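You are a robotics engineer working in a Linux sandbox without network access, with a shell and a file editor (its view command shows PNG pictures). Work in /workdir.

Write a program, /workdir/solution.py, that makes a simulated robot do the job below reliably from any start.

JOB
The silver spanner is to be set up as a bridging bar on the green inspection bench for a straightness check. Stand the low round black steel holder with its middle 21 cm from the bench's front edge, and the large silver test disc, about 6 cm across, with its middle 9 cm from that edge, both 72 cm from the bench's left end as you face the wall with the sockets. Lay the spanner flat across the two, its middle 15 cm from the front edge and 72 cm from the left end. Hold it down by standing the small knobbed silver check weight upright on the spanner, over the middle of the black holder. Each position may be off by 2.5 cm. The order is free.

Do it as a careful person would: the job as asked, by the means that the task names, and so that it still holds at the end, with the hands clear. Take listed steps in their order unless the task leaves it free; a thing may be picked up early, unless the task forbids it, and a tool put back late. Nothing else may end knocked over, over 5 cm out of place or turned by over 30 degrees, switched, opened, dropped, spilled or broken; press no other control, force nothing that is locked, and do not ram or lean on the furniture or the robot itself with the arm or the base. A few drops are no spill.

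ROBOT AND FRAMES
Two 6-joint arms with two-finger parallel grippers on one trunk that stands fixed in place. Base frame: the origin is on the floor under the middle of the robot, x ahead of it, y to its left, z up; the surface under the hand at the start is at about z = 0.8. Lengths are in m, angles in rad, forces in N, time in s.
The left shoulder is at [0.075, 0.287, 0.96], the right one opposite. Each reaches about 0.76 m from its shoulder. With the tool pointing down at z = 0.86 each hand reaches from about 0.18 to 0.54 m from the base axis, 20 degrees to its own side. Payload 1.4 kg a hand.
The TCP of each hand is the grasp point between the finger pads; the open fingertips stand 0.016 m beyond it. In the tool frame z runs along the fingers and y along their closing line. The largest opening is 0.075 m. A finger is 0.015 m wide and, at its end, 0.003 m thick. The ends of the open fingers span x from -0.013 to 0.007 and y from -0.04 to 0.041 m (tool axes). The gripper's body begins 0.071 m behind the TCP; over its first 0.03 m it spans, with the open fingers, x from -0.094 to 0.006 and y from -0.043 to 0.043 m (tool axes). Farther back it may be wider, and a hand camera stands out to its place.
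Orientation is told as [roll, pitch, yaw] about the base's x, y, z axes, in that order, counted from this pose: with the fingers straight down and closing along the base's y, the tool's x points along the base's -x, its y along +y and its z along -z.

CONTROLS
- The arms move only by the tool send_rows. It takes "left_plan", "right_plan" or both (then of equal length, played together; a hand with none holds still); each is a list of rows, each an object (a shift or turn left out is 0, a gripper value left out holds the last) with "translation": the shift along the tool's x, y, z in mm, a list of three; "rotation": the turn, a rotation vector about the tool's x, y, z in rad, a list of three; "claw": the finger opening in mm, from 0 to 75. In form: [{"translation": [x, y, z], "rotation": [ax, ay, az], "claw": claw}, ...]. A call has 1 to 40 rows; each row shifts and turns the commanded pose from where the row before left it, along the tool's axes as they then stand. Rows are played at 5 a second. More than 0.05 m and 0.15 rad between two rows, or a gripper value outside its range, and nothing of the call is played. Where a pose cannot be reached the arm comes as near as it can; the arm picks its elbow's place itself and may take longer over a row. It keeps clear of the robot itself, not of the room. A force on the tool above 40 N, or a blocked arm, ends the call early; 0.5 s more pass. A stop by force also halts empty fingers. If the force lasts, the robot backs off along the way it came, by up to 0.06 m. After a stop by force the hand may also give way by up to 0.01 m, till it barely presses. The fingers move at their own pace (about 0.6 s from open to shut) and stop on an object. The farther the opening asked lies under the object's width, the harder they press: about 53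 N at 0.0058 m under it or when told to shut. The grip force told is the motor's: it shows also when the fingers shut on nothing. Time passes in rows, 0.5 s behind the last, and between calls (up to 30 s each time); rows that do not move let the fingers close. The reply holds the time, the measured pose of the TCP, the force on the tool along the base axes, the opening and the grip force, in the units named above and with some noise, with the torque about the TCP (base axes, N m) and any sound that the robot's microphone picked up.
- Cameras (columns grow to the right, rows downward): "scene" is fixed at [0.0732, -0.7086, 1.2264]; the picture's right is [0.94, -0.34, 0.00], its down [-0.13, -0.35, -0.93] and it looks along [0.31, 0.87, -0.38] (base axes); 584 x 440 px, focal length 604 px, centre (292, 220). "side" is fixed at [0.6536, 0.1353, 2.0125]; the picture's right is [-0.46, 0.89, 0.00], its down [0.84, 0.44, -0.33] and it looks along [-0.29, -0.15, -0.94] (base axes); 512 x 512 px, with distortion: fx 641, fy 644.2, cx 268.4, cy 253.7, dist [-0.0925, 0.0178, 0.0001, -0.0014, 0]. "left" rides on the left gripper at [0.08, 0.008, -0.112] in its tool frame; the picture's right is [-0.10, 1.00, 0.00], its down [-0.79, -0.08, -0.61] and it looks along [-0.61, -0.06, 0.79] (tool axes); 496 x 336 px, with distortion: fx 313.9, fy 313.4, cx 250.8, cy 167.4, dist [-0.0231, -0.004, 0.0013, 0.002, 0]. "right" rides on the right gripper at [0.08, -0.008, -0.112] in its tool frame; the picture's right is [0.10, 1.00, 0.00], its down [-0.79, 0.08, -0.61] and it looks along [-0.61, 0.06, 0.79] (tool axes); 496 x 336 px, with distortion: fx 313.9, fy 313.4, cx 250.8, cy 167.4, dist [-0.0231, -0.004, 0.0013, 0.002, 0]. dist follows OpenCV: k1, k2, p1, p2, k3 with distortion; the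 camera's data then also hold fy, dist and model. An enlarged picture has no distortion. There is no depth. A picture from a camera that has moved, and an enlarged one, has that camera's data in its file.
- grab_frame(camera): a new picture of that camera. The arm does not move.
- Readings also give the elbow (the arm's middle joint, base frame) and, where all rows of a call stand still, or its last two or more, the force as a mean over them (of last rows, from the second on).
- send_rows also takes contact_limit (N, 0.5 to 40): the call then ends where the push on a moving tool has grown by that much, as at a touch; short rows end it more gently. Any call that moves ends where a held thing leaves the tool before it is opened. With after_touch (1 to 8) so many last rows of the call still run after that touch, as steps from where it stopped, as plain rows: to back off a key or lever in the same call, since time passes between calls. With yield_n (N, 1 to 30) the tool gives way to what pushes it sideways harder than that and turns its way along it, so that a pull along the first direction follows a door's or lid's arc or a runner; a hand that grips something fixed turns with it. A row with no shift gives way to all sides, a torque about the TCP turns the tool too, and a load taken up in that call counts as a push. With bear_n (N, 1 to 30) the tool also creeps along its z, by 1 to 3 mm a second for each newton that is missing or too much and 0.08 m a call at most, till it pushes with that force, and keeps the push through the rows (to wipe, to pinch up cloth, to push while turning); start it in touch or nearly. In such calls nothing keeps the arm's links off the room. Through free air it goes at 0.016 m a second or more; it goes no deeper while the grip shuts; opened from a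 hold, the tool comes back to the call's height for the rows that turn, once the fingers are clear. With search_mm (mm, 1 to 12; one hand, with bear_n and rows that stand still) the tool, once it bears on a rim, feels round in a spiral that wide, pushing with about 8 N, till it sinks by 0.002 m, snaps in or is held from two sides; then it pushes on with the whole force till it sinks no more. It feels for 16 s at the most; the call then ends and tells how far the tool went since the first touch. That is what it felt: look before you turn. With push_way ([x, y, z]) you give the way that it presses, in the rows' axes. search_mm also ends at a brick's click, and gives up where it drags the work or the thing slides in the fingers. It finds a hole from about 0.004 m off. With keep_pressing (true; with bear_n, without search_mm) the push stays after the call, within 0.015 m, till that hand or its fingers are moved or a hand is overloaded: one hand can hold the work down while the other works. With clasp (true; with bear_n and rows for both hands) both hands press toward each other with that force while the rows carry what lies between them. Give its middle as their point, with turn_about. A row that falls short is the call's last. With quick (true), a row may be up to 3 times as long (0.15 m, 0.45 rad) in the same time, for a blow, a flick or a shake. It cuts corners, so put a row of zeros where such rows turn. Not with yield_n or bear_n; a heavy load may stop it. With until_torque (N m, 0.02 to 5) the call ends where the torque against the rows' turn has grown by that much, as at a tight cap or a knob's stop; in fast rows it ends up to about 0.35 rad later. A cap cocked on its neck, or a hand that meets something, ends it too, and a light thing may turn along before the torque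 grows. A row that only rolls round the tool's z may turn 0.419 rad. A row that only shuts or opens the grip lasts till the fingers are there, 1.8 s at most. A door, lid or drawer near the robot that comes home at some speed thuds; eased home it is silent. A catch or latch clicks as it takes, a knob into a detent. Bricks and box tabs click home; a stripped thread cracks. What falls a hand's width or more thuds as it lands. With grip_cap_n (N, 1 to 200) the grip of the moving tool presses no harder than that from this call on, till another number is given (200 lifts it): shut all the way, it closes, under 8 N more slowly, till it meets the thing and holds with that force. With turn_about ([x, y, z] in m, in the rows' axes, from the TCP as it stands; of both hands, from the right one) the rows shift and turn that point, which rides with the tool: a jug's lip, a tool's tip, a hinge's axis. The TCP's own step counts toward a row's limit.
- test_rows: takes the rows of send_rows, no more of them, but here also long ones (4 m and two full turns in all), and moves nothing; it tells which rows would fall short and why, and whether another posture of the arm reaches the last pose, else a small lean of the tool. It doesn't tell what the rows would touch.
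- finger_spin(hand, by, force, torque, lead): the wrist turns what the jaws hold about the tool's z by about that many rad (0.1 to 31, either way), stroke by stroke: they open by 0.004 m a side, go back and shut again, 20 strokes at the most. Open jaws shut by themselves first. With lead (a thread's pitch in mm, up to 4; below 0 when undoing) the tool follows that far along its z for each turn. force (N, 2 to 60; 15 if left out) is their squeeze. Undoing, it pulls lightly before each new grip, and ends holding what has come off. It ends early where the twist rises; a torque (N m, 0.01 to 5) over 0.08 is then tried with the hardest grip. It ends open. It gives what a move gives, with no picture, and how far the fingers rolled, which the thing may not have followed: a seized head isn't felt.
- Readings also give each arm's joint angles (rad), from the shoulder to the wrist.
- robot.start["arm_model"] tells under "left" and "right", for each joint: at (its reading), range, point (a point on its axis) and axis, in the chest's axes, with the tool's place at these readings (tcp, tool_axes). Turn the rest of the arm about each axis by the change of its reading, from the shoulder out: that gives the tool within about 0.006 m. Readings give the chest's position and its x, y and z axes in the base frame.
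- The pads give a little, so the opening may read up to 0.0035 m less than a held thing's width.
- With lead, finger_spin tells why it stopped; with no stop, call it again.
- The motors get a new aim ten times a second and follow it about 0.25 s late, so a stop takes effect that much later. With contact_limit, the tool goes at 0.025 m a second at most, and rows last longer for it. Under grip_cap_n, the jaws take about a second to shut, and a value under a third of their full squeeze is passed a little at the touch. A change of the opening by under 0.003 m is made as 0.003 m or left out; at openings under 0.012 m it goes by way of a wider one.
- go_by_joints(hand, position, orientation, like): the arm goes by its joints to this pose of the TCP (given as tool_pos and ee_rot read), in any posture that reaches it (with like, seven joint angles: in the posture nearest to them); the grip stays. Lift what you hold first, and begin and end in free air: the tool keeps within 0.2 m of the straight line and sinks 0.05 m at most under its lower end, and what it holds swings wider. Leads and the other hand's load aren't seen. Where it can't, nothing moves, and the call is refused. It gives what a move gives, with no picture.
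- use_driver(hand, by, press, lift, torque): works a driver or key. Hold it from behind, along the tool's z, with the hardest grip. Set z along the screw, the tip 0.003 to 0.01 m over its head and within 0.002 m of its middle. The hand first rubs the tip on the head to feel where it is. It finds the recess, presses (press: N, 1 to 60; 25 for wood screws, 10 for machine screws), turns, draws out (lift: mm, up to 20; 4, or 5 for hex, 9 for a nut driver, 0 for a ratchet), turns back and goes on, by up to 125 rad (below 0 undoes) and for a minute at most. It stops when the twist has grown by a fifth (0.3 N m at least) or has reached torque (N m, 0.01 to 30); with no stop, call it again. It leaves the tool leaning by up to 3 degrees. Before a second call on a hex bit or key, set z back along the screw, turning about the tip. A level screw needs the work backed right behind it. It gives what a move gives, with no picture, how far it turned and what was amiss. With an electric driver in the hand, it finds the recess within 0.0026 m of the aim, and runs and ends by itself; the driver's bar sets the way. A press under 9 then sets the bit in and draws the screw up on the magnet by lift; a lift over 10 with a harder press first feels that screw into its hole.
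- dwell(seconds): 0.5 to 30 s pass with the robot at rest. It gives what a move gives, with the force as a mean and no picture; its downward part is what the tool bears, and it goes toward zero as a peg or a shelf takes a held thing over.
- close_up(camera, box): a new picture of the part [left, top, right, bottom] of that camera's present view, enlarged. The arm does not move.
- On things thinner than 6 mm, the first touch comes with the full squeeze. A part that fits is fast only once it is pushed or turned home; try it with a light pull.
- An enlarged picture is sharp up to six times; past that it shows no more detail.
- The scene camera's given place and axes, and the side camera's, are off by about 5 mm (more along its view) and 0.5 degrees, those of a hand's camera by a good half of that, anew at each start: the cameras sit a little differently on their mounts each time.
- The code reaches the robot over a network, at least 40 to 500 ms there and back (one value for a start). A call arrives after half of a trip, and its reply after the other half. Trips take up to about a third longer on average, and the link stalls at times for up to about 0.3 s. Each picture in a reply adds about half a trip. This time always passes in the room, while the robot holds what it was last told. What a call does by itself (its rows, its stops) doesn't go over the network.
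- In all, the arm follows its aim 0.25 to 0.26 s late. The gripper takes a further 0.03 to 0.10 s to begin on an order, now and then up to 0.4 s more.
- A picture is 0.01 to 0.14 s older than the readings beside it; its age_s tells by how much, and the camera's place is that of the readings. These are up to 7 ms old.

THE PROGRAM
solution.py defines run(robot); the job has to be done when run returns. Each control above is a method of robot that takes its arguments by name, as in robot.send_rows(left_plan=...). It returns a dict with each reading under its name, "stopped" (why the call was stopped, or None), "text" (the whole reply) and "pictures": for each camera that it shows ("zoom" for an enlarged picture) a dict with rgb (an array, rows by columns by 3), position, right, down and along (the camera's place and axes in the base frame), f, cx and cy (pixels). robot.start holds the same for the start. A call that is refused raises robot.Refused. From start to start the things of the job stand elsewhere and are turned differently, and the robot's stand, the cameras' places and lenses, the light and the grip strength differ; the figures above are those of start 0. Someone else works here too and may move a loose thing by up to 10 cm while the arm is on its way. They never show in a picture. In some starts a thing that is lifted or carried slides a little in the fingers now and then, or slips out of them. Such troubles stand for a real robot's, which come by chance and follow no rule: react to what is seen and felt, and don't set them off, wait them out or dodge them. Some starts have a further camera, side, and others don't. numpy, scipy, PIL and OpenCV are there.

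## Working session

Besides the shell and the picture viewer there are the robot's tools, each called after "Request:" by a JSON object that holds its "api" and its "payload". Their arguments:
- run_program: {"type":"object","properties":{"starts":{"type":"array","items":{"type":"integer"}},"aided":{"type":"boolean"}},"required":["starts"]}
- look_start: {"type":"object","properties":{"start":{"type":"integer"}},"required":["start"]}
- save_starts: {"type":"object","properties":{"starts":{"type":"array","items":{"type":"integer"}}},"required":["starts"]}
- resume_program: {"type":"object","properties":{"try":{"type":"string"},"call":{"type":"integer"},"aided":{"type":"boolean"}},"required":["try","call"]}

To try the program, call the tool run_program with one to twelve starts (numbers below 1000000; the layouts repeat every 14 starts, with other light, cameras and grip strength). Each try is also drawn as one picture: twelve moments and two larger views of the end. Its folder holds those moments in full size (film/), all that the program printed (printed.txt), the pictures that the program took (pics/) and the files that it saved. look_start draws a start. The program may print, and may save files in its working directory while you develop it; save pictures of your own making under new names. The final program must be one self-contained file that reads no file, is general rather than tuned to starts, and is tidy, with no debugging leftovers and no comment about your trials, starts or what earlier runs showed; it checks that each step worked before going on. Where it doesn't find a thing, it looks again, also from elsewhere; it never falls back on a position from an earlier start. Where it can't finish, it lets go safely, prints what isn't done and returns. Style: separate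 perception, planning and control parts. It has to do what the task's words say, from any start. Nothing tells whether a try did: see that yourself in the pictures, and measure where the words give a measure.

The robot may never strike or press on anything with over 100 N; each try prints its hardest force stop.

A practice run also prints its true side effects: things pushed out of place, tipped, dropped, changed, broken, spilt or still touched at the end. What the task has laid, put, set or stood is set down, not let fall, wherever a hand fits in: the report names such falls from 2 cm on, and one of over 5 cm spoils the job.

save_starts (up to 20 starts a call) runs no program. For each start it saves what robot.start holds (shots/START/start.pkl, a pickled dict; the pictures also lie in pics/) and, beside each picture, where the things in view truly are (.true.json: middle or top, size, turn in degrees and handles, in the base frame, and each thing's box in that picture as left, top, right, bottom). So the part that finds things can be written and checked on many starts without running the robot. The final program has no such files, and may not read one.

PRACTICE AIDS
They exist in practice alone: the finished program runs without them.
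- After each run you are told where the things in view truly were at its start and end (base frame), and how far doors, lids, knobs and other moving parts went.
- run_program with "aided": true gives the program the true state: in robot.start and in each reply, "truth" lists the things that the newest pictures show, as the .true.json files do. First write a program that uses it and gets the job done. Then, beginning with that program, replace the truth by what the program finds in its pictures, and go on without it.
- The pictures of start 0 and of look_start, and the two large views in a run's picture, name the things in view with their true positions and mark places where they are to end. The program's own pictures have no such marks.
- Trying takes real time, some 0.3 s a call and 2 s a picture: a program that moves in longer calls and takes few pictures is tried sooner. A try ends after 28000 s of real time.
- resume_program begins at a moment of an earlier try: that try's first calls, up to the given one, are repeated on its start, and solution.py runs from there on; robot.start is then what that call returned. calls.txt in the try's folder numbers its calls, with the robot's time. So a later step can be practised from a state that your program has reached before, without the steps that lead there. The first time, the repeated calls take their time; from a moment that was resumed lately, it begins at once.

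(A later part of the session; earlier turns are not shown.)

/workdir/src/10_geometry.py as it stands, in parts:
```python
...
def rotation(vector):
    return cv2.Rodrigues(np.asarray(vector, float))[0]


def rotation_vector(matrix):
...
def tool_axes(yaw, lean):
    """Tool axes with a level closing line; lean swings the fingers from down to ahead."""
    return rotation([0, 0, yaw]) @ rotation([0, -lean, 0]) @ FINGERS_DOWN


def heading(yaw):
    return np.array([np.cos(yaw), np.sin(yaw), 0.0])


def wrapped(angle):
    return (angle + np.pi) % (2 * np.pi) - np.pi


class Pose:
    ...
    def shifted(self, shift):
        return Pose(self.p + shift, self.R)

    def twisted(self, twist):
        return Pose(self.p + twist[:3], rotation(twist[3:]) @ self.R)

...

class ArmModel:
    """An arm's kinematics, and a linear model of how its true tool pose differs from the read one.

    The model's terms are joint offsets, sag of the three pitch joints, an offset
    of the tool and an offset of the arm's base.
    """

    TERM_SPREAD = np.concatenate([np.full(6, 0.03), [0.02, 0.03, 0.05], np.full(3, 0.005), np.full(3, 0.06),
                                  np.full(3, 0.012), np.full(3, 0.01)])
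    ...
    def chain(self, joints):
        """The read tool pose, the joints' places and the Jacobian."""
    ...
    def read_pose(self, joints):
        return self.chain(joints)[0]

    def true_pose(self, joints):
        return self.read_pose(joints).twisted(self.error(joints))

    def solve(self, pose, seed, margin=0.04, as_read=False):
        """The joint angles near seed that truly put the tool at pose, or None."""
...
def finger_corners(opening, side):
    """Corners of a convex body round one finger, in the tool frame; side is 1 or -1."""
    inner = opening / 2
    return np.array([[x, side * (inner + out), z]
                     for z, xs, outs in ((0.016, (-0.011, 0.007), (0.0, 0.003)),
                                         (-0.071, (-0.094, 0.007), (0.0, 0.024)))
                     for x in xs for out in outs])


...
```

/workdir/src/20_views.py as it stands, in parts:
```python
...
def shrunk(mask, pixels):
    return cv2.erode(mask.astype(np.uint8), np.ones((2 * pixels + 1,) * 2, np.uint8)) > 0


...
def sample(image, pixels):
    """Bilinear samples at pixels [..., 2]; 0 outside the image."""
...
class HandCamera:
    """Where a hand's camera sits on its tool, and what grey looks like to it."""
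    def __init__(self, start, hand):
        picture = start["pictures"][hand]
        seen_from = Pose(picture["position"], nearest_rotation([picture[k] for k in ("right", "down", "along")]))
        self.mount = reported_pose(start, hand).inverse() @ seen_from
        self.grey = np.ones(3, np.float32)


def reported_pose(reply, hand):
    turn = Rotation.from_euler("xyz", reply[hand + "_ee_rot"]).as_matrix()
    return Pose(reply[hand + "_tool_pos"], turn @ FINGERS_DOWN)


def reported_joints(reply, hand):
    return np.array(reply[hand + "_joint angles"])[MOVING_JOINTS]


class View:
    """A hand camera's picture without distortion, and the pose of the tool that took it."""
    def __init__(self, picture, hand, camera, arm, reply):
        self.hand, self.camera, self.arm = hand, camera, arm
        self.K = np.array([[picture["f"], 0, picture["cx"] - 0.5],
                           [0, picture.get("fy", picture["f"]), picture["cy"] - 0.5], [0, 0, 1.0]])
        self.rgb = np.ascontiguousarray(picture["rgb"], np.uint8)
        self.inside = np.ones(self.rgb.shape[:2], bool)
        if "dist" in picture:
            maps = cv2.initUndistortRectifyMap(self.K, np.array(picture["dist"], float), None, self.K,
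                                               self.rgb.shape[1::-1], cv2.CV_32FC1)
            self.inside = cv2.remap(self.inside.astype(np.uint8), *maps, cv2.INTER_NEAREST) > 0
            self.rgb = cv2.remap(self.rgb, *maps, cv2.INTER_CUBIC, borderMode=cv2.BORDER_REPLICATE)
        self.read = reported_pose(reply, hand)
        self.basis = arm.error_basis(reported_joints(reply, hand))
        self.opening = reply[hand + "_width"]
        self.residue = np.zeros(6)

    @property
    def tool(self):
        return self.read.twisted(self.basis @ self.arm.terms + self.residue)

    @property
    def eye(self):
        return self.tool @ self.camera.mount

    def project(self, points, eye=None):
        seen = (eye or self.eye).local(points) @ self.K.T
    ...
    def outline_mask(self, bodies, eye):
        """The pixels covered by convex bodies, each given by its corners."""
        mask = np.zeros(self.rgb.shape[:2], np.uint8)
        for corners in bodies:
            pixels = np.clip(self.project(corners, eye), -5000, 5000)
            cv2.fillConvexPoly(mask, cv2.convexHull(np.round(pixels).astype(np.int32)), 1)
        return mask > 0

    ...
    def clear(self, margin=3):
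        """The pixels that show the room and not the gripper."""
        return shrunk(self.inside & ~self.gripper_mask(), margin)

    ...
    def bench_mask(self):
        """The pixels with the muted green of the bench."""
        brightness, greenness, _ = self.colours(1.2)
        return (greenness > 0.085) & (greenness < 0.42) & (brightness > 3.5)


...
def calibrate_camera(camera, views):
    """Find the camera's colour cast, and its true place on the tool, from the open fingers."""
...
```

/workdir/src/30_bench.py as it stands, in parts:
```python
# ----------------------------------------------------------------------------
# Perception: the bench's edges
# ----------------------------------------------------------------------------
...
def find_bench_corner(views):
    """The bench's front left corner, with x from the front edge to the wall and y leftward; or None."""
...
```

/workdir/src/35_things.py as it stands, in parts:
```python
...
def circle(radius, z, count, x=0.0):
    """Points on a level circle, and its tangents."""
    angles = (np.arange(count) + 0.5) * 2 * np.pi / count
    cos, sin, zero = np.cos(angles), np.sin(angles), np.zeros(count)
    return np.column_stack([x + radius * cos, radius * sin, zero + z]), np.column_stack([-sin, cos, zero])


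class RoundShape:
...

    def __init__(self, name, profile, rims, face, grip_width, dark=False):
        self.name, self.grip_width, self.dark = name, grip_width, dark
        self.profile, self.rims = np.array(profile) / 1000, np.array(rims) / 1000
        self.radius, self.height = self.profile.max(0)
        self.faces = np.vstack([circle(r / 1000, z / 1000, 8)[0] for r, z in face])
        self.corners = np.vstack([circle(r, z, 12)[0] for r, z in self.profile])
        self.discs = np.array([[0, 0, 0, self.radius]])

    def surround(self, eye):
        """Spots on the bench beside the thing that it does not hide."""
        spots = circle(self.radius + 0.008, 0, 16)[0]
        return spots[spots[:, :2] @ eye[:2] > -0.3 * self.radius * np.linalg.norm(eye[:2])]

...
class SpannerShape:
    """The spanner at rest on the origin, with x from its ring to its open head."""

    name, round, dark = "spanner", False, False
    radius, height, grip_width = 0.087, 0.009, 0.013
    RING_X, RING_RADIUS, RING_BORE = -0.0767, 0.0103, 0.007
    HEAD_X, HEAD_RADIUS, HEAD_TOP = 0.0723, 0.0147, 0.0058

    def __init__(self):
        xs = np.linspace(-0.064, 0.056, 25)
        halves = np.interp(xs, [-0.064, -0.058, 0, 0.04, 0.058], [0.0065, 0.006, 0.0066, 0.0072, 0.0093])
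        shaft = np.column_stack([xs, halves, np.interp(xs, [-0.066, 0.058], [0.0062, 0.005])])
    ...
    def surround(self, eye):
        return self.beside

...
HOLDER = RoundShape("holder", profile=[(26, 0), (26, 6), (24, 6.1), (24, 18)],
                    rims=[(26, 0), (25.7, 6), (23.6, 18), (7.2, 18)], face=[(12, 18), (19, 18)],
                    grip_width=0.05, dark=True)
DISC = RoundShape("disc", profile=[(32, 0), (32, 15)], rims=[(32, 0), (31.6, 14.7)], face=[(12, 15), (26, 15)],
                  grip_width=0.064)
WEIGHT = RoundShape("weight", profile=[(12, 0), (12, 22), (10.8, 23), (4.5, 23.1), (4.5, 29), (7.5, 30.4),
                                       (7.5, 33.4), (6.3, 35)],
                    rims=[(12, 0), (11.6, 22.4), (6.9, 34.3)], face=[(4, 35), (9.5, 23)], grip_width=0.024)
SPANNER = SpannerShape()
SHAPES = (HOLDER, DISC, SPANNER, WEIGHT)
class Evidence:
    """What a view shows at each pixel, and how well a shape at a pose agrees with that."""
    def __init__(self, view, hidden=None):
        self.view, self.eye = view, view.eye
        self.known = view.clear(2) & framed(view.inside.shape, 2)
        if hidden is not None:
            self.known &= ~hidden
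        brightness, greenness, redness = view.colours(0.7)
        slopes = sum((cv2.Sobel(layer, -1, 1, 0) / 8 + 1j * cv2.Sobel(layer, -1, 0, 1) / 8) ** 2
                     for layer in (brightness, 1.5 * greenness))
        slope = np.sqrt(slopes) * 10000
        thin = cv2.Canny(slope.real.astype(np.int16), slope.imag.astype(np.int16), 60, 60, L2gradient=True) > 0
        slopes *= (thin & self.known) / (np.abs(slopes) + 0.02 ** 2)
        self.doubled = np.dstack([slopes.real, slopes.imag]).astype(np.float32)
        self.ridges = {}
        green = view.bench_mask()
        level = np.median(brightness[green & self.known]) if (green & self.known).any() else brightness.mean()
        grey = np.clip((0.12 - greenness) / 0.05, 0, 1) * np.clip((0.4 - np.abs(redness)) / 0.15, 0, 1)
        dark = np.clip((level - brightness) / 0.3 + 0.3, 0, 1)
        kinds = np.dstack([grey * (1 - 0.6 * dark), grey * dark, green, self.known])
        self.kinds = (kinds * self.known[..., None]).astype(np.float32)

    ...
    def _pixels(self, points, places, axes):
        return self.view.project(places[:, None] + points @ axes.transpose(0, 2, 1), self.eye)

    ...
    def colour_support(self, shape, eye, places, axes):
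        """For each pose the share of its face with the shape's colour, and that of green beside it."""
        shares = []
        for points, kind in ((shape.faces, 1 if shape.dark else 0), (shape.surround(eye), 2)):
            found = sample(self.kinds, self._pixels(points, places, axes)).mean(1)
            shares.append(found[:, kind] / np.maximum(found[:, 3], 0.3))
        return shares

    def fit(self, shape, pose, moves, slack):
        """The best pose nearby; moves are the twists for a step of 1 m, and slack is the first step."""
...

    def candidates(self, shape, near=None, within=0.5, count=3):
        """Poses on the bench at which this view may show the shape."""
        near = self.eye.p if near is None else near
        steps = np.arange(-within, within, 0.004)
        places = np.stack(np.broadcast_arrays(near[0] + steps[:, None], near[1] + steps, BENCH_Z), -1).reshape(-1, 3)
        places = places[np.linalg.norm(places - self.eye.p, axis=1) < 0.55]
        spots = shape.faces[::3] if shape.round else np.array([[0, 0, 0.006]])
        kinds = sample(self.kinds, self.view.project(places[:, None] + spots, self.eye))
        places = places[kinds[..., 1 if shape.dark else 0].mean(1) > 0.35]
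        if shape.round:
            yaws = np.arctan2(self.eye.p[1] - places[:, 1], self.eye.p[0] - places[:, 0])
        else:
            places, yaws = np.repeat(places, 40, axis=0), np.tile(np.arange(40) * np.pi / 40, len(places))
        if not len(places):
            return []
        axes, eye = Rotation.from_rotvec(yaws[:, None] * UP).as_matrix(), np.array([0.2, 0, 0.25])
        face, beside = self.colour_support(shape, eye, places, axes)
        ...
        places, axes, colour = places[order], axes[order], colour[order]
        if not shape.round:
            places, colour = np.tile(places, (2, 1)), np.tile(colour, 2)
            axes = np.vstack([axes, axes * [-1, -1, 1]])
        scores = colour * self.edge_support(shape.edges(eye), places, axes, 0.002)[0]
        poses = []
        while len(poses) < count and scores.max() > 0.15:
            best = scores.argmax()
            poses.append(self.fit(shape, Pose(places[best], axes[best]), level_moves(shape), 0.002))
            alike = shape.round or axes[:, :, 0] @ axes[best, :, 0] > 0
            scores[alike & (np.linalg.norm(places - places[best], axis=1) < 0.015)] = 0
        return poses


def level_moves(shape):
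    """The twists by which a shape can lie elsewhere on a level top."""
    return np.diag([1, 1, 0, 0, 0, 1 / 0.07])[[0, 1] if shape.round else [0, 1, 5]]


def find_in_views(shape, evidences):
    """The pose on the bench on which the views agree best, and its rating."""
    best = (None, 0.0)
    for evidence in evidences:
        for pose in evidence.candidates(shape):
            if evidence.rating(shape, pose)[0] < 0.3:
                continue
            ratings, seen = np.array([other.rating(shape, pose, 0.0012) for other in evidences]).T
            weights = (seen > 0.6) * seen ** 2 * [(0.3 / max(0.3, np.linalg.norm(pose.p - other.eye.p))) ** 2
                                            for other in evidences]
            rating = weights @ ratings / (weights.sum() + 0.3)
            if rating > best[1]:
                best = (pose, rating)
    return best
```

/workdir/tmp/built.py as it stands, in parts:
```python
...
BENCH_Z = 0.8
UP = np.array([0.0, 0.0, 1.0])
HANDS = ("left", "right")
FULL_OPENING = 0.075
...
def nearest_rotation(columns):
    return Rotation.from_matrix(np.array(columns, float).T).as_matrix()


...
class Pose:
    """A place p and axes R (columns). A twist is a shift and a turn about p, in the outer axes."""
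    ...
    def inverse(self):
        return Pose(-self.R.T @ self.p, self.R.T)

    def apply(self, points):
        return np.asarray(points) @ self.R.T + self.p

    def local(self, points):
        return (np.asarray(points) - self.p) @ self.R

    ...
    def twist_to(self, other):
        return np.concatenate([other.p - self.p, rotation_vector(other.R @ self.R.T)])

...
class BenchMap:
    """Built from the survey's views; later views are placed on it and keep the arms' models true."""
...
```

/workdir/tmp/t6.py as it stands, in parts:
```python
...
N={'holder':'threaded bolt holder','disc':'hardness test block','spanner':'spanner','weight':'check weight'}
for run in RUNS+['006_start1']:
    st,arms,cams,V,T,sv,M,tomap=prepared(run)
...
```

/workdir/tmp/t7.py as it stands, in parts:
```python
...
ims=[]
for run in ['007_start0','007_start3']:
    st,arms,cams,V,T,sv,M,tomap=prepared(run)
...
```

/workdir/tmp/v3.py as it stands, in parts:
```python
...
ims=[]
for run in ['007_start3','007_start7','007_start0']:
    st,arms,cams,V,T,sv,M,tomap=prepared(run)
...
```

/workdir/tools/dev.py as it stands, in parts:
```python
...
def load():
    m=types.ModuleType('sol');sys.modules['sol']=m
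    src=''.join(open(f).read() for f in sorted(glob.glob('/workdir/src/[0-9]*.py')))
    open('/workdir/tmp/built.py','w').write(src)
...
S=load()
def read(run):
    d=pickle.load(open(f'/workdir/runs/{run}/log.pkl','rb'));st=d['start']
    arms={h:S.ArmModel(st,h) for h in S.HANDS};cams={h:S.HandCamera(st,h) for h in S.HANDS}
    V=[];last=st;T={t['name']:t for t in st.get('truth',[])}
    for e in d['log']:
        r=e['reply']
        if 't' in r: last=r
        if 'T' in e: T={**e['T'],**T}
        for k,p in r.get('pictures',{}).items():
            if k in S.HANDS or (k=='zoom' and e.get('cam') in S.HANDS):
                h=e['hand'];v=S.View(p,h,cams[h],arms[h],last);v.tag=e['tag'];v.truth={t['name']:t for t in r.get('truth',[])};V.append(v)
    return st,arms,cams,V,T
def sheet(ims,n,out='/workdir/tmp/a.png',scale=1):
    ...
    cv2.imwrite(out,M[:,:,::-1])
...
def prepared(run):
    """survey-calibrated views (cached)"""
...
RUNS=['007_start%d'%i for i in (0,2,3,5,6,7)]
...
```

View /workdir/tmp/a.png

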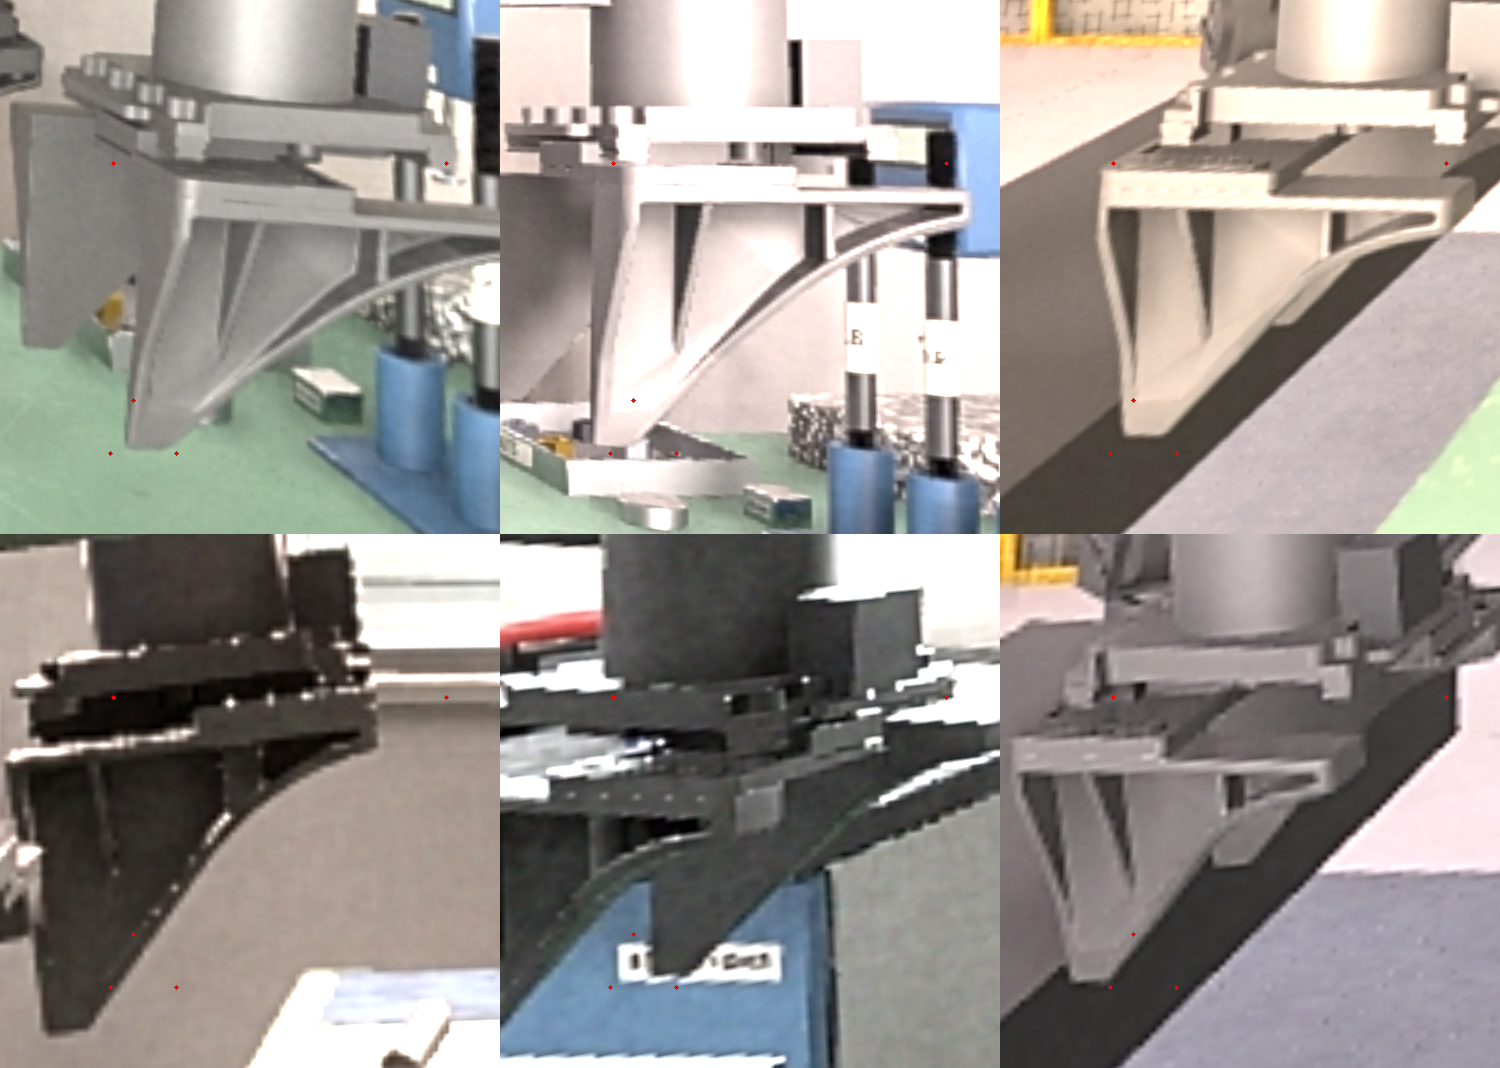

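```bash
cd /workdir && python3 - <<'E'
s=open('src/35_things.py').read()
s=s.replace('''    def __init__(self, name, profile, rims, face, grip_width, dark=False):
        self.name, self.grip_width, self.dark = name, grip_width, dark
''','''    def __init__(self, name, profile, rims, face, tones, grip_width):
        self.name, self.tones, self.grip_width = name, tones, grip_width
''')
s=s.replace('''name, round, dark = "spanner", False, False''','''name, round, tones = "spanner", False, (1, 0.5)''')
s=s.replace("grip_width=0.05, dark=True)","tones=(0, 1), grip_width=0.05)").replace("                  grip_width=0.064)","                  tones=(1, 0.4), grip_width=0.064)").replace("(9.5, 23)], grip_width=0.024)","(9.5, 23)],\n                    tones=(1, 1), grip_width=0.024)")
s=s.replace("grey * (1 - 0.6 * dark), grey * dark","grey * (1 - dark), grey * dark")
s=s.replace('''        shares = []
        for points, kind in ((shape.faces, 1 if shape.dark else 0), (shape.surround(eye), 2)):
            found = sample(self.kinds, self._pixels(points, places, axes)).mean(1)
            shares.append(found[:, kind] / np.maximum(found[:, 3], 0.3))
        return shares
''','''        face, beside = (sample(self.kinds, self._pixels(points, places, axes)).mean(1)
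                        for points in (shape.faces, shape.surround(eye)))
        return face[:, :2] @ shape.tones / np.maximum(face[:, 3], 0.3), beside[:, 2] / np.maximum(beside[:, 3], 0.3)
''')
s=s.replace("places[kinds[..., 1 if shape.dark else 0].mean(1) > 0.35]","places[kinds[..., :2].mean(1) @ shape.tones > 0.35]")
open('src/35_things.py','w').write(s)
s=open('src/30_bench.py').read()
s=s.replace("# Perception: the bench's edges","# Perception: the bench's edges and its clutter")
s+='''

class Relief:
    """How high the clutter may stand: a column is clear from where a view sees bare bench through it."""

    CELL = 0.005
    ORIGIN = np.array([0.1, -0.75, BENCH_Z])
    SIZE = (160, 300, 56)

    def __init__(self, views, corner, outlines):
        """outlines are convex bodies, the loose things, which do not count as clutter."""
        levels = np.full(self.SIZE[:2], self.SIZE[2])
        for view in views:
            eye = view.eye
            bare = cv2.morphologyEx(view.bench_mask().astype(np.uint8), cv2.MORPH_CLOSE, np.ones((5, 5), np.uint8))
            bare = (bare > 0) | ~shrunk(~view.outline_mask(outlines, eye), 3)
            bare = (shrunk(bare, 1) & view.clear()).astype(np.uint8)
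            for level in range(min(self.SIZE[2], int((eye.p[2] - BENCH_Z - 0.02) / self.CELL))):
                plane = np.column_stack([[0, self.CELL, 0], [self.CELL, 0, 0],
                                         self.ORIGIN + level * self.CELL * UP - eye.p])
                seen = cv2.warpPerspective(bare, view.K @ eye.R.T @ plane, self.SIZE[1::-1],
                                           flags=cv2.INTER_NEAREST | cv2.WARP_INVERSE_MAP)
                levels[(seen > 0) & (levels > level)] = level
        cells = np.stack(np.meshgrid(*map(np.arange, self.SIZE[:2]), [0], indexing="ij"), -1)[:, :, 0]
        on_bench = corner.local(self.ORIGIN + self.CELL * cells)
        levels[(on_bench[..., 0] < 0.015) | (on_bench[..., 1] > -0.015)] = 0
        self.heights = self.CELL * ndimage.median_filter(levels, 3)
        free = self.CELL * (np.arange(self.SIZE[2]) + 0.5) > self.heights[..., None]
        self.distances = (self.CELL * ndimage.distance_transform_edt(free)).astype(np.float32)

    def _cells(self, points):
        return np.moveaxis((points - self.ORIGIN) / self.CELL, -1, 0)

    def distance(self, points):
        return ndimage.map_coordinates(self.distances, self._cells(points), order=1, mode="nearest")

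    def height(self, points):
        return ndimage.map_coordinates(self.heights, self._cells(points)[:2], order=0, mode="nearest")
'''
open('src/30_bench.py','w').write(s)
E
cat > tmp/t8.py <<'E'
import sys;sys.path.insert(0,'tools')
from dev import *
ims=[]
for run in ['007_start0','007_start6','007_start7']:
    st,arms,cams,V,T,sv,M,tomap=prepared(run)
    E=[S.Evidence(v) for v in sv];P={sh:S.find_in_views(sh,E) for sh in S.SHAPES};print([round(p[1],2) for p in P.values()])
    t0=time.time();R=S.Relief(sv,S.find_bench_corner(sv),[p[0].apply(sh.corners) for sh,p in P.items()]);print(time.time()-t0)
    im=cv2.applyColorMap((np.sqrt(R.heights/.28)*255).astype(np.uint8),cv2.COLORMAP_TURBO)[...,::-1].copy()
    im=cv2.resize(im,None,fx=3,fy=3,interpolation=cv2.INTER_NEAREST)
    for sh,p in P.items():
        for d in sh.discs:
            c=(p[0].apply(d[:3])-R.ORIGIN)/R.CELL*3+1;cv2.circle(im,(int(c[1]),int(c[0])),int(d[3]/R.CELL*3),(255,255,255))
    ims.append(im[::-1,::-1])
sheet(ims,1)
print(arms['left'].limits)
for v in V[:3]+V[-3:]: pass
d=pickle.load(open(f'runs/{run}/log.pkl','rb'));st=d['start'];last=st;o=[]
for e in d['log']:
    r=e['reply']
    if 't' in r: last=r
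    for k,p in r.get('pictures',{}).items():
        if k in S.HANDS:
            m=S.HandCamera(st,k).mount;c=S.Pose(p['position'],S.nearest_rotation([p[j] for j in ('right','down','along')]))
            o.append(S.reported_pose(last,k).twist_to(c@m.inverse())*1000)
print(np.std(o,0),np.abs(o).max(0),p['position'],p['along'])
E
python3 tmp/t8.py
```

```text
[np.float64(0.67), np.float64(0.67), np.float64(0.78), np.float64(0.64)]
0.9387571811676025
[np.float64(0.56), np.float64(0.51), np.float64(0.74), np.float64(0.65)]
0.8240485191345215
[np.float64(0.64), np.float64(0.61), np.float64(0.69), np.float64(0.52)]
0.7701334953308105
[[-2.6 -1.5  0.  -1.5  0.  -2.1]
 [ 3.   2.1  3.1  1.5  3.1  2.1]]
[0.4 0.3 0.2 1.1 1.5 1.1] [1.2 0.9 0.5 2.4 5.  2.5] [ 0.2 -0.2  1. ] [ 0.6  0.6 -0.6]
```

View /workdir/tmp/a.png

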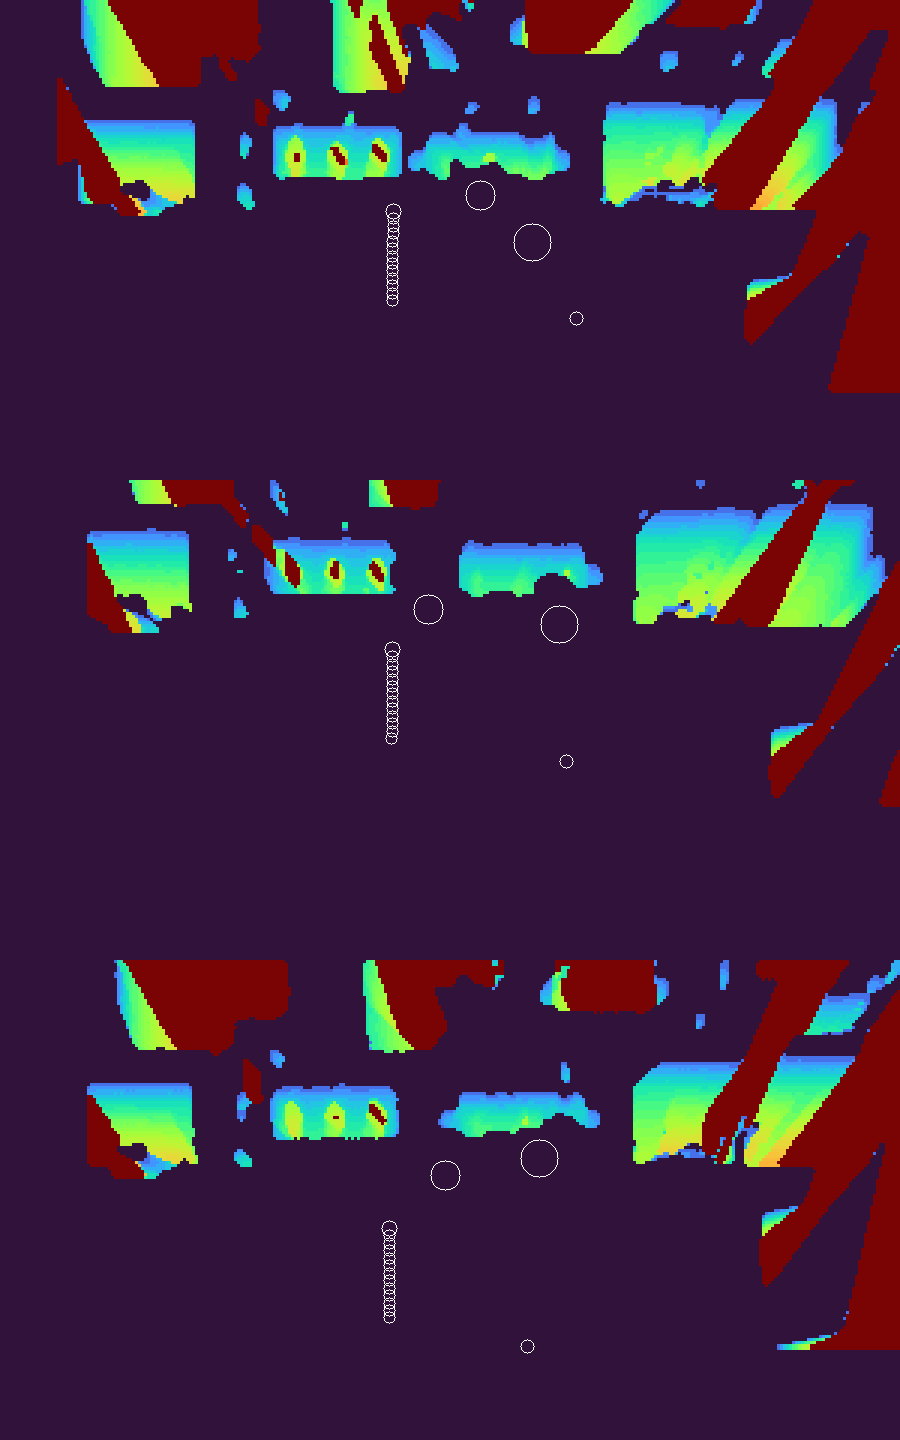

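```bash
cd /workdir && python3 - <<'E'
s=open('src/30_bench.py').read()
s=s[:s.index('class Relief:')]
s+='''class Relief:
    """How high the clutter may stand: a column is clear from where views see bare bench through it."""

    CELL = 0.005
    ORIGIN = np.array([0.1, -0.75, BENCH_Z])
    SIZE = (160, 300, 56)

    def __init__(self, corner):
        cells = np.stack(np.meshgrid(*map(np.arange, self.SIZE[:2]), [0], indexing="ij"), -1)[:, :, 0]
        self.spots = self.ORIGIN + self.CELL * cells
        self.lowest_two = np.full((2,) + self.SIZE[:2], self.SIZE[2])
        on_bench = corner.local(self.spots)
        self.lowest_two[0, (on_bench[..., 0] < 0.015) | (on_bench[..., 1] > -0.015)] = 0
        self.heights = self.distances = None

    def carve(self, view):
        eye = view.eye
        bare = (shrunk(view.bench_mask(), 1) & view.clear()).astype(np.uint8)
        levels = np.full(self.SIZE[:2], self.SIZE[2])
        for level in reversed(range(min(self.SIZE[2], int((eye.p[2] - BENCH_Z - 0.02) / self.CELL)))):
            plane = np.column_stack([[0, self.CELL, 0], [self.CELL, 0, 0], self.ORIGIN + level * self.CELL * UP - eye.p])
            levels[cv2.warpPerspective(bare, view.K @ eye.R.T @ plane, self.SIZE[1::-1],
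                                       flags=cv2.INTER_NEAREST | cv2.WARP_INVERSE_MAP) > 0] = level
        self.lowest_two = np.sort(np.concatenate([self.lowest_two, levels[None]]), axis=0)[:2]

    def exempt(self, centres, radii):
        """Round patches where loose things lie are no clutter."""
        for centre, radius in zip(centres, radii):
            self.lowest_two[0, np.linalg.norm((self.spots - centre)[..., :2], axis=2) < radius + 0.004] = 0

    def update(self):
        levels = np.where(self.lowest_two[0] > 1, self.lowest_two[1], 0)
        self.heights = self.CELL * levels
        free = np.arange(self.SIZE[2]) >= levels[..., None]
        self.distances = self.CELL * ndimage.distance_transform_edt(free).astype(np.float32)

    def _cells(self, points):
        return np.moveaxis((points - self.ORIGIN) / self.CELL, -1, 0)

    def distance(self, points):
        return ndimage.map_coordinates(self.distances, self._cells(points), order=1, mode="nearest")

    def height(self, points):
        return ndimage.map_coordinates(self.heights, self._cells(points)[:2], order=0, mode="nearest")
'''
open('src/30_bench.py','w').write(s)
s=open('tmp/t8.py').read()
s=s.replace("R=S.Relief(sv,S.find_bench_corner(sv),[p[0].apply(sh.corners) for sh,p in P.items()]);","R=S.Relief(S.find_bench_corner(sv));[R.carve(v) for v in sv];[R.exempt(p[0].apply(sh.discs[:,:3]),sh.discs[:,3]) for sh,p in P.items()];R.update();")
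s=s[:s.index("print(arms['left']")].replace("im[::-1,::-1]","im[::-1,::-1][60:420]")
open('tmp/t8.py','w').write(s)
E
python3 tmp/t8.py; python3 tmp/t1.py 007_start0 007_start5 007_start6 2>&1 | sed 's/per view.*res/res/' ; cp tmp/a.png tmp/b.png; python3 - <<'E'
s=open('/workdir/src/20_views.py').read()
s=s.replace('''        picture = start["pictures"][hand]
        seen_from = Pose(picture["position"], nearest_rotation([picture[k] for k in ("right", "down", "along")]))
        self.mount = reported_pose(start, hand).inverse() @ seen_from
''','''        self.told_mount = reported_pose(start, hand).inverse() @ reported_eye(start["pictures"][hand])
        self.mount = self.told_mount
''')
s=s.replace('''def reported_joints(''','''def reported_eye(picture):
    return Pose(picture["position"], nearest_rotation([picture[axis] for axis in ("right", "down", "along")]))


def reported_joints(''')
s=s.replace("self.read = reported_pose(reply, hand)","self.read = reported_eye(picture) @ camera.told_mount.inverse()")
open('/workdir/src/20_views.py','w').write(s)
E
python3 tmp/t1.py 007_start0 007_start5 007_start6 2>&1 | sed 's/per view.*res/res/'; python3 tmp/t8.py >/dev/null
```

```text
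[np.float64(0.67), np.float64(0.67), np.float64(0.78), np.float64(0.64)]
0.9805612564086914
[np.float64(0.56), np.float64(0.51), np.float64(0.74), np.float64(0.65)]
0.8878798484802246
[np.float64(0.64), np.float64(0.61), np.float64(0.69), np.float64(0.52)]
0.8621029853820801
Traceback (most recent call last):
  File "/workdir/tmp/t1.py", line 9, in <module>
    miss=np.concatenate([np.einsum('nij,nj->ni',t.weights,(t.view.on_plane(t.pixels)-t.other.on_plane(t.targets))[:,:2]) for t in M.all_ties])
                                                                                                                                  ^^^^^^^^^^
AttributeError: 'BenchMap' object has no attribute 'all_ties'
Traceback (most recent call last):
  File "/workdir/tmp/t1.py", line 9, in <module>
    miss=np.concatenate([np.einsum('nij,nj->ni',t.weights,(t.view.on_plane(t.pixels)-t.other.on_plane(t.targets))[:,:2]) for t in M.all_ties])
                                                                                                                                  ^^^^^^^^^^
AttributeError: 'BenchMap' object has no attribute 'all_ties'
```

View /workdir/tmp/a.png

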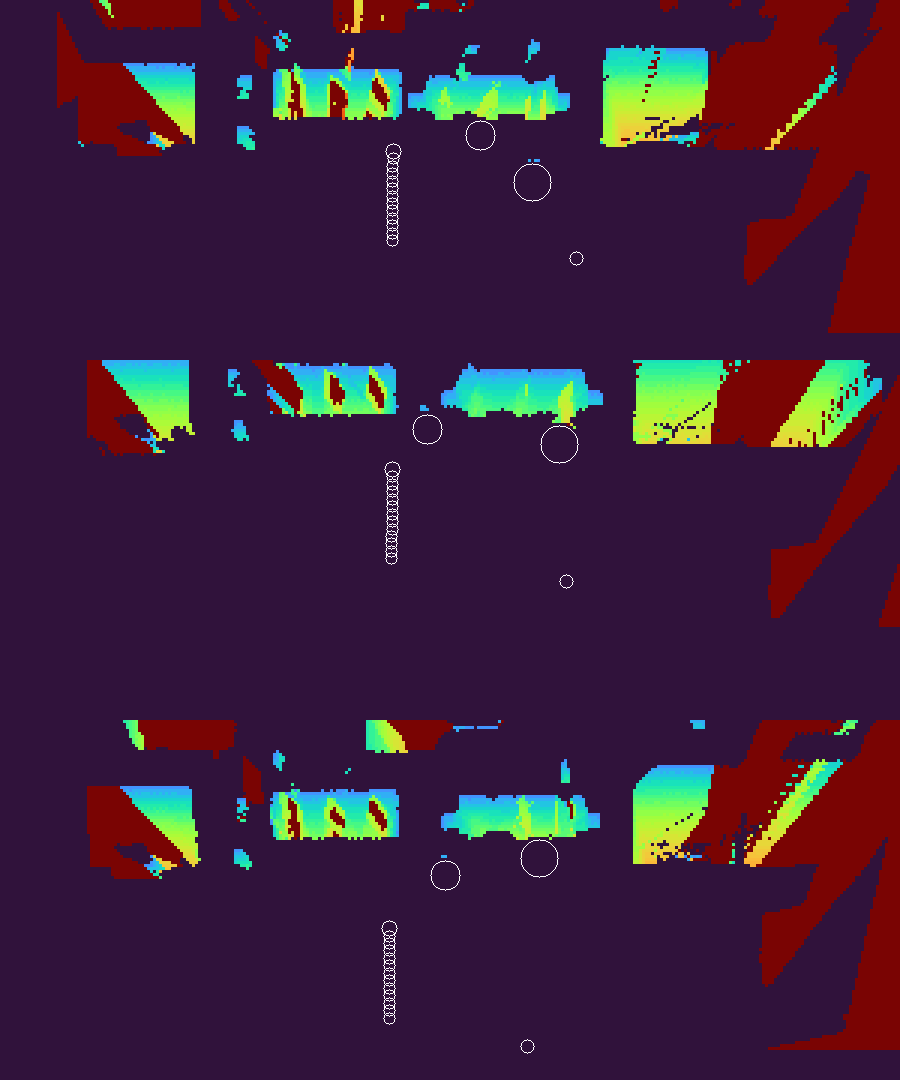

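```bash
cd /workdir && cat > tmp/t9.py <<'E'
import sys;sys.path.insert(0,'tools')
from dev import *
for run in ['007_start0','007_start5','007_start6']:
  for mode in (0,1):
    st,arms,cams,V,T=read(run);sv=[v for v in V if v.tag=='sweep'][:20]
    if mode:
        d=pickle.load(open(f'runs/{run}/log.pkl','rb'));last=st;L=[]
        for e in d['log']:
            r=e['reply']
            if 't' in r: last=r
            if e['tag']=='sweep': L.append(S.reported_pose(last,e['hand']))
        for v,p in zip(sv,L): v.read=p
    for h in S.HANDS: S.calibrate_camera(cams[h],[v for v in sv if v.hand==h])
    M=S.BenchMap(sv);res=np.array([v.residue for v in sv])*1000
    print(run,'reply' if mode else 'picture',np.round(np.sqrt((res**2).mean(0)),2).tolist())
print(np.array(p.p).tolist(),[e['reply']['pictures']['left']['position'] for e in d['log'] if 'left' in e['reply'].get('pictures',{})][:1])
E
python3 tmp/t9.py; grep -n "text" -m3 -A0 runs/007_start0/calls.txt | head -3; head -c 900 runs/007_start0/calls.txt
```

```text
007_start0 picture [0.45, 0.46, 0.3, 1.48, 2.22, 1.7]
007_start0 reply [0.37, 0.38, 0.36, 1.46, 2.03, 1.9]
007_start5 picture [0.44, 0.51, 0.34, 1.57, 2.47, 2.77]
007_start5 reply [0.36, 0.48, 0.29, 1.34, 1.97, 2.5]
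007_start6 picture [0.39, 0.52, 0.47, 1.77, 2.01, 1.98]
007_start6 reply [0.43, 0.57, 0.58, 2.35, 1.92, 2.66]
[0.2741, -0.4491, 0.9788] [array([0.2, 0.1, 1.1])]
1 2.4 s send_rows
2 3.9 s send_rows
3 4.4 s grab_frame
4 5.1 s close_up
5 7.2 s send_rows
6 7.8 s grab_frame
7 9.9 s send_rows
8 10.3 s grab_frame
9 12.4 s send_rows
10 12.9 s grab_frame
11 15.0 s send_rows
12 15.5 s grab_frame
13 17.9 s send_rows
14 18.4 s grab_frame
15 20.5 s send_rows
16 21.1 s grab_frame
17 23.2 s send_rows
18 23.6 s grab_frame
19 25.5 s send_rows
20 26.0 s grab_frame
21 29.2 s send_rows
22 29.8 s grab_frame
23 30.6 s close_up
24 32.7 s send_rows
25 33.1 s grab_frame
26 34.9 s send_rows
27 35.4 s grab_frame
28 37.4 s send_rows
29 37.9 s grab_frame
30 40.6 s send_rows
31 41.1 s grab_frame
32 43.1 s send_rows
33 43.6 s grab_frame
34 46.1 s send_rows
35 46.6 s grab_frame
36 48.6 s send_rows
37 49.1 s grab_frame
38 51.4 s send_rows
39 52.0 s grab_frame
40 56.0 s send_rows
41 57.7 s send_rows
42 58.2 s grab_frame
43 58.9 s close_up
44 60.6 s send_rows
45 64.7 s send_rows
```

```bash
cd /workdir && python3 - <<'E'
s=open('src/20_views.py').read()
s=s.replace('''        self.told_mount = reported_pose(start, hand).inverse() @ reported_eye(start["pictures"][hand])
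        self.mount = self.told_mount
''','''        picture = start["pictures"][hand]
        eye = Pose(picture["position"], nearest_rotation([picture[axis] for axis in ("right", "down", "along")]))
        self.mount = reported_pose(start, hand).inverse() @ eye
''')
s=s.replace('''def reported_eye(picture):
    return Pose(picture["position"], nearest_rotation([picture[axis] for axis in ("right", "down", "along")]))


''','')
s=s.replace("self.read = reported_eye(picture) @ camera.told_mount.inverse()","self.read = reported_pose(reply, hand)")
open('src/20_views.py','w').write(s)

s=open('src/35_things.py').read()
s=s.replace('''    def __init__(self, name, profile, rims, face, tones, grip_width):
        self.name, self.tones, self.grip_width = name, tones, grip_width
''','''    def __init__(self, name, profile, rims, face, tones, sure):
        self.name, self.tones, self.sure = name, tones, sure
''')
s=s.replace('''name, round, tones = "spanner", False, (1, 0.5)
    radius, height, grip_width = 0.087, 0.009, 0.013
''','''name, round, tones, sure = "spanner", False, (1, 0.5), 0.6
    height = 0.009
''')
s=s.replace("tones=(0, 1), grip_width=0.05)","tones=(0, 1), sure=0.45)").replace("tones=(1, 0.4), grip_width=0.064)","tones=(1, 0.4), sure=0.45)").replace("tones=(1, 1), grip_width=0.024)","tones=(1, 1), sure=0.42)")
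s=s.replace('''    def candidates(self, shape, near=None, within=0.5, count=3):
        """Poses on the bench at which this view may show the shape."""
        near = self.eye.p if near is None else near
        steps = np.arange(-within, within, 0.004)
        places = np.stack(np.broadcast_arrays(near[0] + steps[:, None], near[1] + steps, BENCH_Z), -1).reshape(-1, 3)
''','''    def candidates(self, shape, near, within, count=3):
        """Level poses round a point, and at its height, at which this view may show the shape."""
        steps = np.arange(-within, within, 0.004)
        places = np.stack(np.broadcast_arrays(near[0] + steps[:, None], near[1] + steps, near[2]), -1).reshape(-1, 3)
''')
s=s.replace("poses.append(self.fit(shape, Pose(places[best], axes[best]), level_moves(shape), 0.002))","poses.append(Pose(places[best], axes[best]))")
s=s[:s.index("\n\ndef find_in_views")]
open('src/35_things.py','w').write(s)

s=open('src/10_geometry.py').read()
s=s.replace('''    @property
    def yaw(self):''','''    def toward(self, other, share):
        return self.twisted(share * self.twist_to(other))

    @property
    def yaw(self):''')
s=s.replace('''class ArmModel:''','''def level_pose(place, yaw=0.0):
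    return Pose(place, rotation([0, 0, yaw]))


def level_distance(a, b):
    return np.linalg.norm((np.asarray(a) - b)[..., :2], axis=-1)


class ArmModel:''')
s=s.replace("((0.016, (-0.011, 0.007), (0.0, 0.003)),","((0.016, (-0.007, 0.007), (0.0, 0.003)),")
open('src/10_geometry.py','w').write(s)
E
cat > src/40_scene.py <<'E'


# ----------------------------------------------------------------------------
# Perception: keeping track of the things
# ----------------------------------------------------------------------------

class Scene:
    """Where the bench and the things are believed to be. A thing in `missing` was not at its last pose."""

    def __init__(self, bench_map, corner, views):
        self.map, self.corner = bench_map, corner
        self.relief = Relief(corner)
        self.poses, self.missing = {}, set(SHAPES)
        for view in views:
            self.relief.carve(view)
        for shape in SHAPES:
            self.find(shape, views)

    def others(self, shape):
        return [(other, pose) for other, pose in self.poses.items() if other is not shape and other not in self.missing]

    def put(self, shape, pose):
        self.poses[shape] = pose
        self.missing.discard(shape)
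        self.relief.exempt(pose.apply(shape.discs[:, :3]), shape.discs[:, 3])

    def top_under(self, spots, shapes):
        """The height of the bench, or of one of these things, under each spot."""
        tops = np.full(len(spots), BENCH_Z)
        for shape, pose in self.others(None):
            if shape in shapes:
                local = pose.local(spots)
                faces = shape.top_at(local)
                tops = np.fmax(tops, pose.apply(np.column_stack([local[:, :2], faces]))[:, 2])
        return tops

    def resting(self, shape, pose):
        """The pose in which the thing, at that place, rests on the bench or on other things."""
        if shape is not SPANNER:
            top = self.top_under(pose.p[None], (HOLDER, DISC, SPANNER) if shape is WEIGHT else ())[0]
            return Pose([*pose.p[:2], top])
        xs = np.linspace(shape.RING_X, shape.HEAD_X, 30)
        tops = self.top_under(pose.p + xs[:, None] * heading(pose.yaw), (HOLDER, DISC))
        behind, ahead = xs[xs < 0, None], xs[xs > 0]
        slopes = (tops[xs > 0] - tops[xs < 0, None]) / (ahead - behind)
        middles = tops[xs > 0] - slopes * ahead
        pitch = -np.arctan(slopes.flat[middles.argmax()])
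        return Pose([*pose.p[:2], middles.max()], rotation([0, 0, pose.yaw]) @ rotation([0, pitch, 0]))

    def _evidence(self, shape, view, held):
        """The view's evidence, without what things on top of the shape or before it hide."""
        bodies = [] if held is None else [held[1].apply(held[0].corners)]
        own = self.poses.get(shape)
        for other, pose in self.others(shape) if own else ():
            rise = pose.p[2] - own.p[2]
            nearer = level_distance(pose.p, view.eye.p) < level_distance(own.p, view.eye.p)
            if (held is None or other is not held[0]) and (rise > 0.003 or (rise > -0.003 and nearer)):
                bodies.append(pose.apply(other.corners))
        return Evidence(view, view.outline_mask(bodies, view.eye))

    def _fitted(self, shape, evidence, pose):
        for slack in (0.002, 0.001):
            pose = evidence.fit(shape, self.resting(shape, pose), level_moves(shape), slack)
        return pose

    def _guesses(self, shape, evidence, near, within):
        guesses = evidence.candidates(shape, [*near[:2], BENCH_Z], within)
        for other, pose in self.others(shape) if shape in (SPANNER, WEIGHT) and shape in self.poses else ():
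            if other in (HOLDER, DISC) and level_distance(pose.p, near) < within + 0.05:
                if shape is WEIGHT:
                    guesses += evidence.candidates(shape, pose.p + 0.02 * UP, other.radius, count=1)
                else:
                    guesses += evidence.candidates(shape, pose.p + 0.012 * UP, 0.1, count=2)
        return guesses

    def _possible(self, shape, pose):
        """Whether the pose is on the bench and not inside another thing."""
        on_bench = self.corner.local(pose.p)
        return on_bench[0] > 0 > on_bench[1] and all(
            gap_between(shape, pose, other, its) > -0.004 or abs(pose.p[2] - its.p[2]) > 0.003
            for other, its in self.others(shape))

    def _rating(self, shape, evidence, pose, slack=0.0008):
        rating, seen = evidence.rating(shape, pose, slack, on_bench=pose.p[2] < BENCH_Z + 0.003)
        return rating * self._possible(shape, pose), seen

    def find(self, shape, views):
        """Take the thing to be where these views agree best, if they agree well enough."""
        evidences = [self._evidence(shape, view, None) for view in views]
        best, best_rating = None, 0.75 * shape.sure
        for evidence in evidences:
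            last = [self.poses[shape]] if shape in self.poses else []
            for guess in last + self._guesses(shape, evidence, evidence.eye.p, 0.5):
                pose = self._fitted(shape, evidence, guess)
                if self._rating(shape, evidence, pose)[0] < 0.7 * shape.sure:
                    continue
                ratings, seen = np.array([self._rating(shape, each, pose, 0.0012) for each in evidences]).T
                distances = np.array([np.linalg.norm(pose.p - each.eye.p) for each in evidences])
                weights = (seen > 0.6) * (seen * np.minimum(1, 0.3 / distances)) ** 2
                rating = weights @ ratings / (weights.sum() + 0.3)
                if rating > best_rating:
                    best, best_rating = pose, rating
        if best is not None:
            self.put(shape, best)
        return best is not None

    def follow(self, shape, view, focus, held):
        """Check a thing against a new view; the thing in focus is measured anew. Tells whether it was seen."""
        believed = self.poses[shape]
        evidence = self._evidence(shape, view, held)
        rating, seen = self._rating(shape, evidence, believed, 0.0012)
        expected = seen > (0.25 if focus else 0.7) and np.linalg.norm(believed.p - evidence.eye.p) < 0.35
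        options = []
        if expected:
            pose = self._fitted(shape, evidence, believed)
            rating = self._rating(shape, evidence, pose)[0]
            if rating > shape.sure and not focus and level_distance(pose.p, believed.p) < 0.005:
                return True
            if rating > 0.6 * shape.sure:
                options.append((rating + 0.08, pose if focus or rating > shape.sure else believed))
        for guess in self._guesses(shape, evidence, believed.p, 0.13):
            pose = self._fitted(shape, evidence, guess)
            rating, seen = self._rating(shape, evidence, pose)
            elsewhere = level_distance(pose.p, believed.p) > 0.02
            if seen > 0.6 and rating > shape.sure and (expected or (elsewhere and rating > 1.2 * shape.sure)):
                options.append((rating, pose))
        if options:
            self.put(shape, max(options, key=lambda option: option[0])[1])
        elif expected or focus:
            self.missing.add(shape)
        return bool(options)

    def observe(self, view, focus=(), held=None):
        """Take in a new view. held is the carried shape with its pose on the tool; tells which things were seen."""
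        hidden = view.outline_mask([held[1].apply(held[0].corners)], view.camera.mount) if held else None
        self.map.place(view, hidden)
        if held:
            held = (held[0], view.tool @ held[1])
        else:
            self.relief.carve(view)
        return [shape for shape in SHAPES if shape not in self.missing and not (held and shape is held[0])
                and self.follow(shape, view, shape in focus, held)]


def gap_between(shape, pose, other, other_pose):
    """The level distance between two things' outlines."""
    distances = level_distance(pose.apply(shape.discs[:, :3])[:, None], other_pose.apply(other.discs[:, :3]))
    return (distances - shape.discs[:, 3:] - other.discs[:, 3]).min()


def measure_in_hand(shape, view, on_tool):
    """The held thing's pose on the tool, starting from the expected one, and the rating of that fit."""
    evidence, tool = Evidence(view), view.tool
    moves = np.zeros((3, 6))
    moves[0, :3], moves[1, :3] = tool.R @ on_tool.R[:, 0], tool.R @ on_tool.R[:, 2]
    moves[2, 3:] = tool.R[:, 1] / (0.04 if shape.round else 0.07)
    pose = evidence.fit(shape, tool @ on_tool, moves if shape.round else moves[1:], 0.0015)
    return tool.inverse() @ pose, evidence.rating(shape, pose, on_bench=False)[0]
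E
python3 - <<'E'
s=open('/workdir/src/35_things.py').read()
s=s.replace('''    def surround(self, eye):
        """Spots on the bench''','''    def top_at(self, spots):
        """The height of its top at each spot; nan beside it."""
        return np.where(level_distance(spots, 0) < self.radius, self.height, np.nan)

    def surround(self, eye):
        """Spots on the bench''')
s=s.replace('''    def surround(self, eye):
        return self.beside
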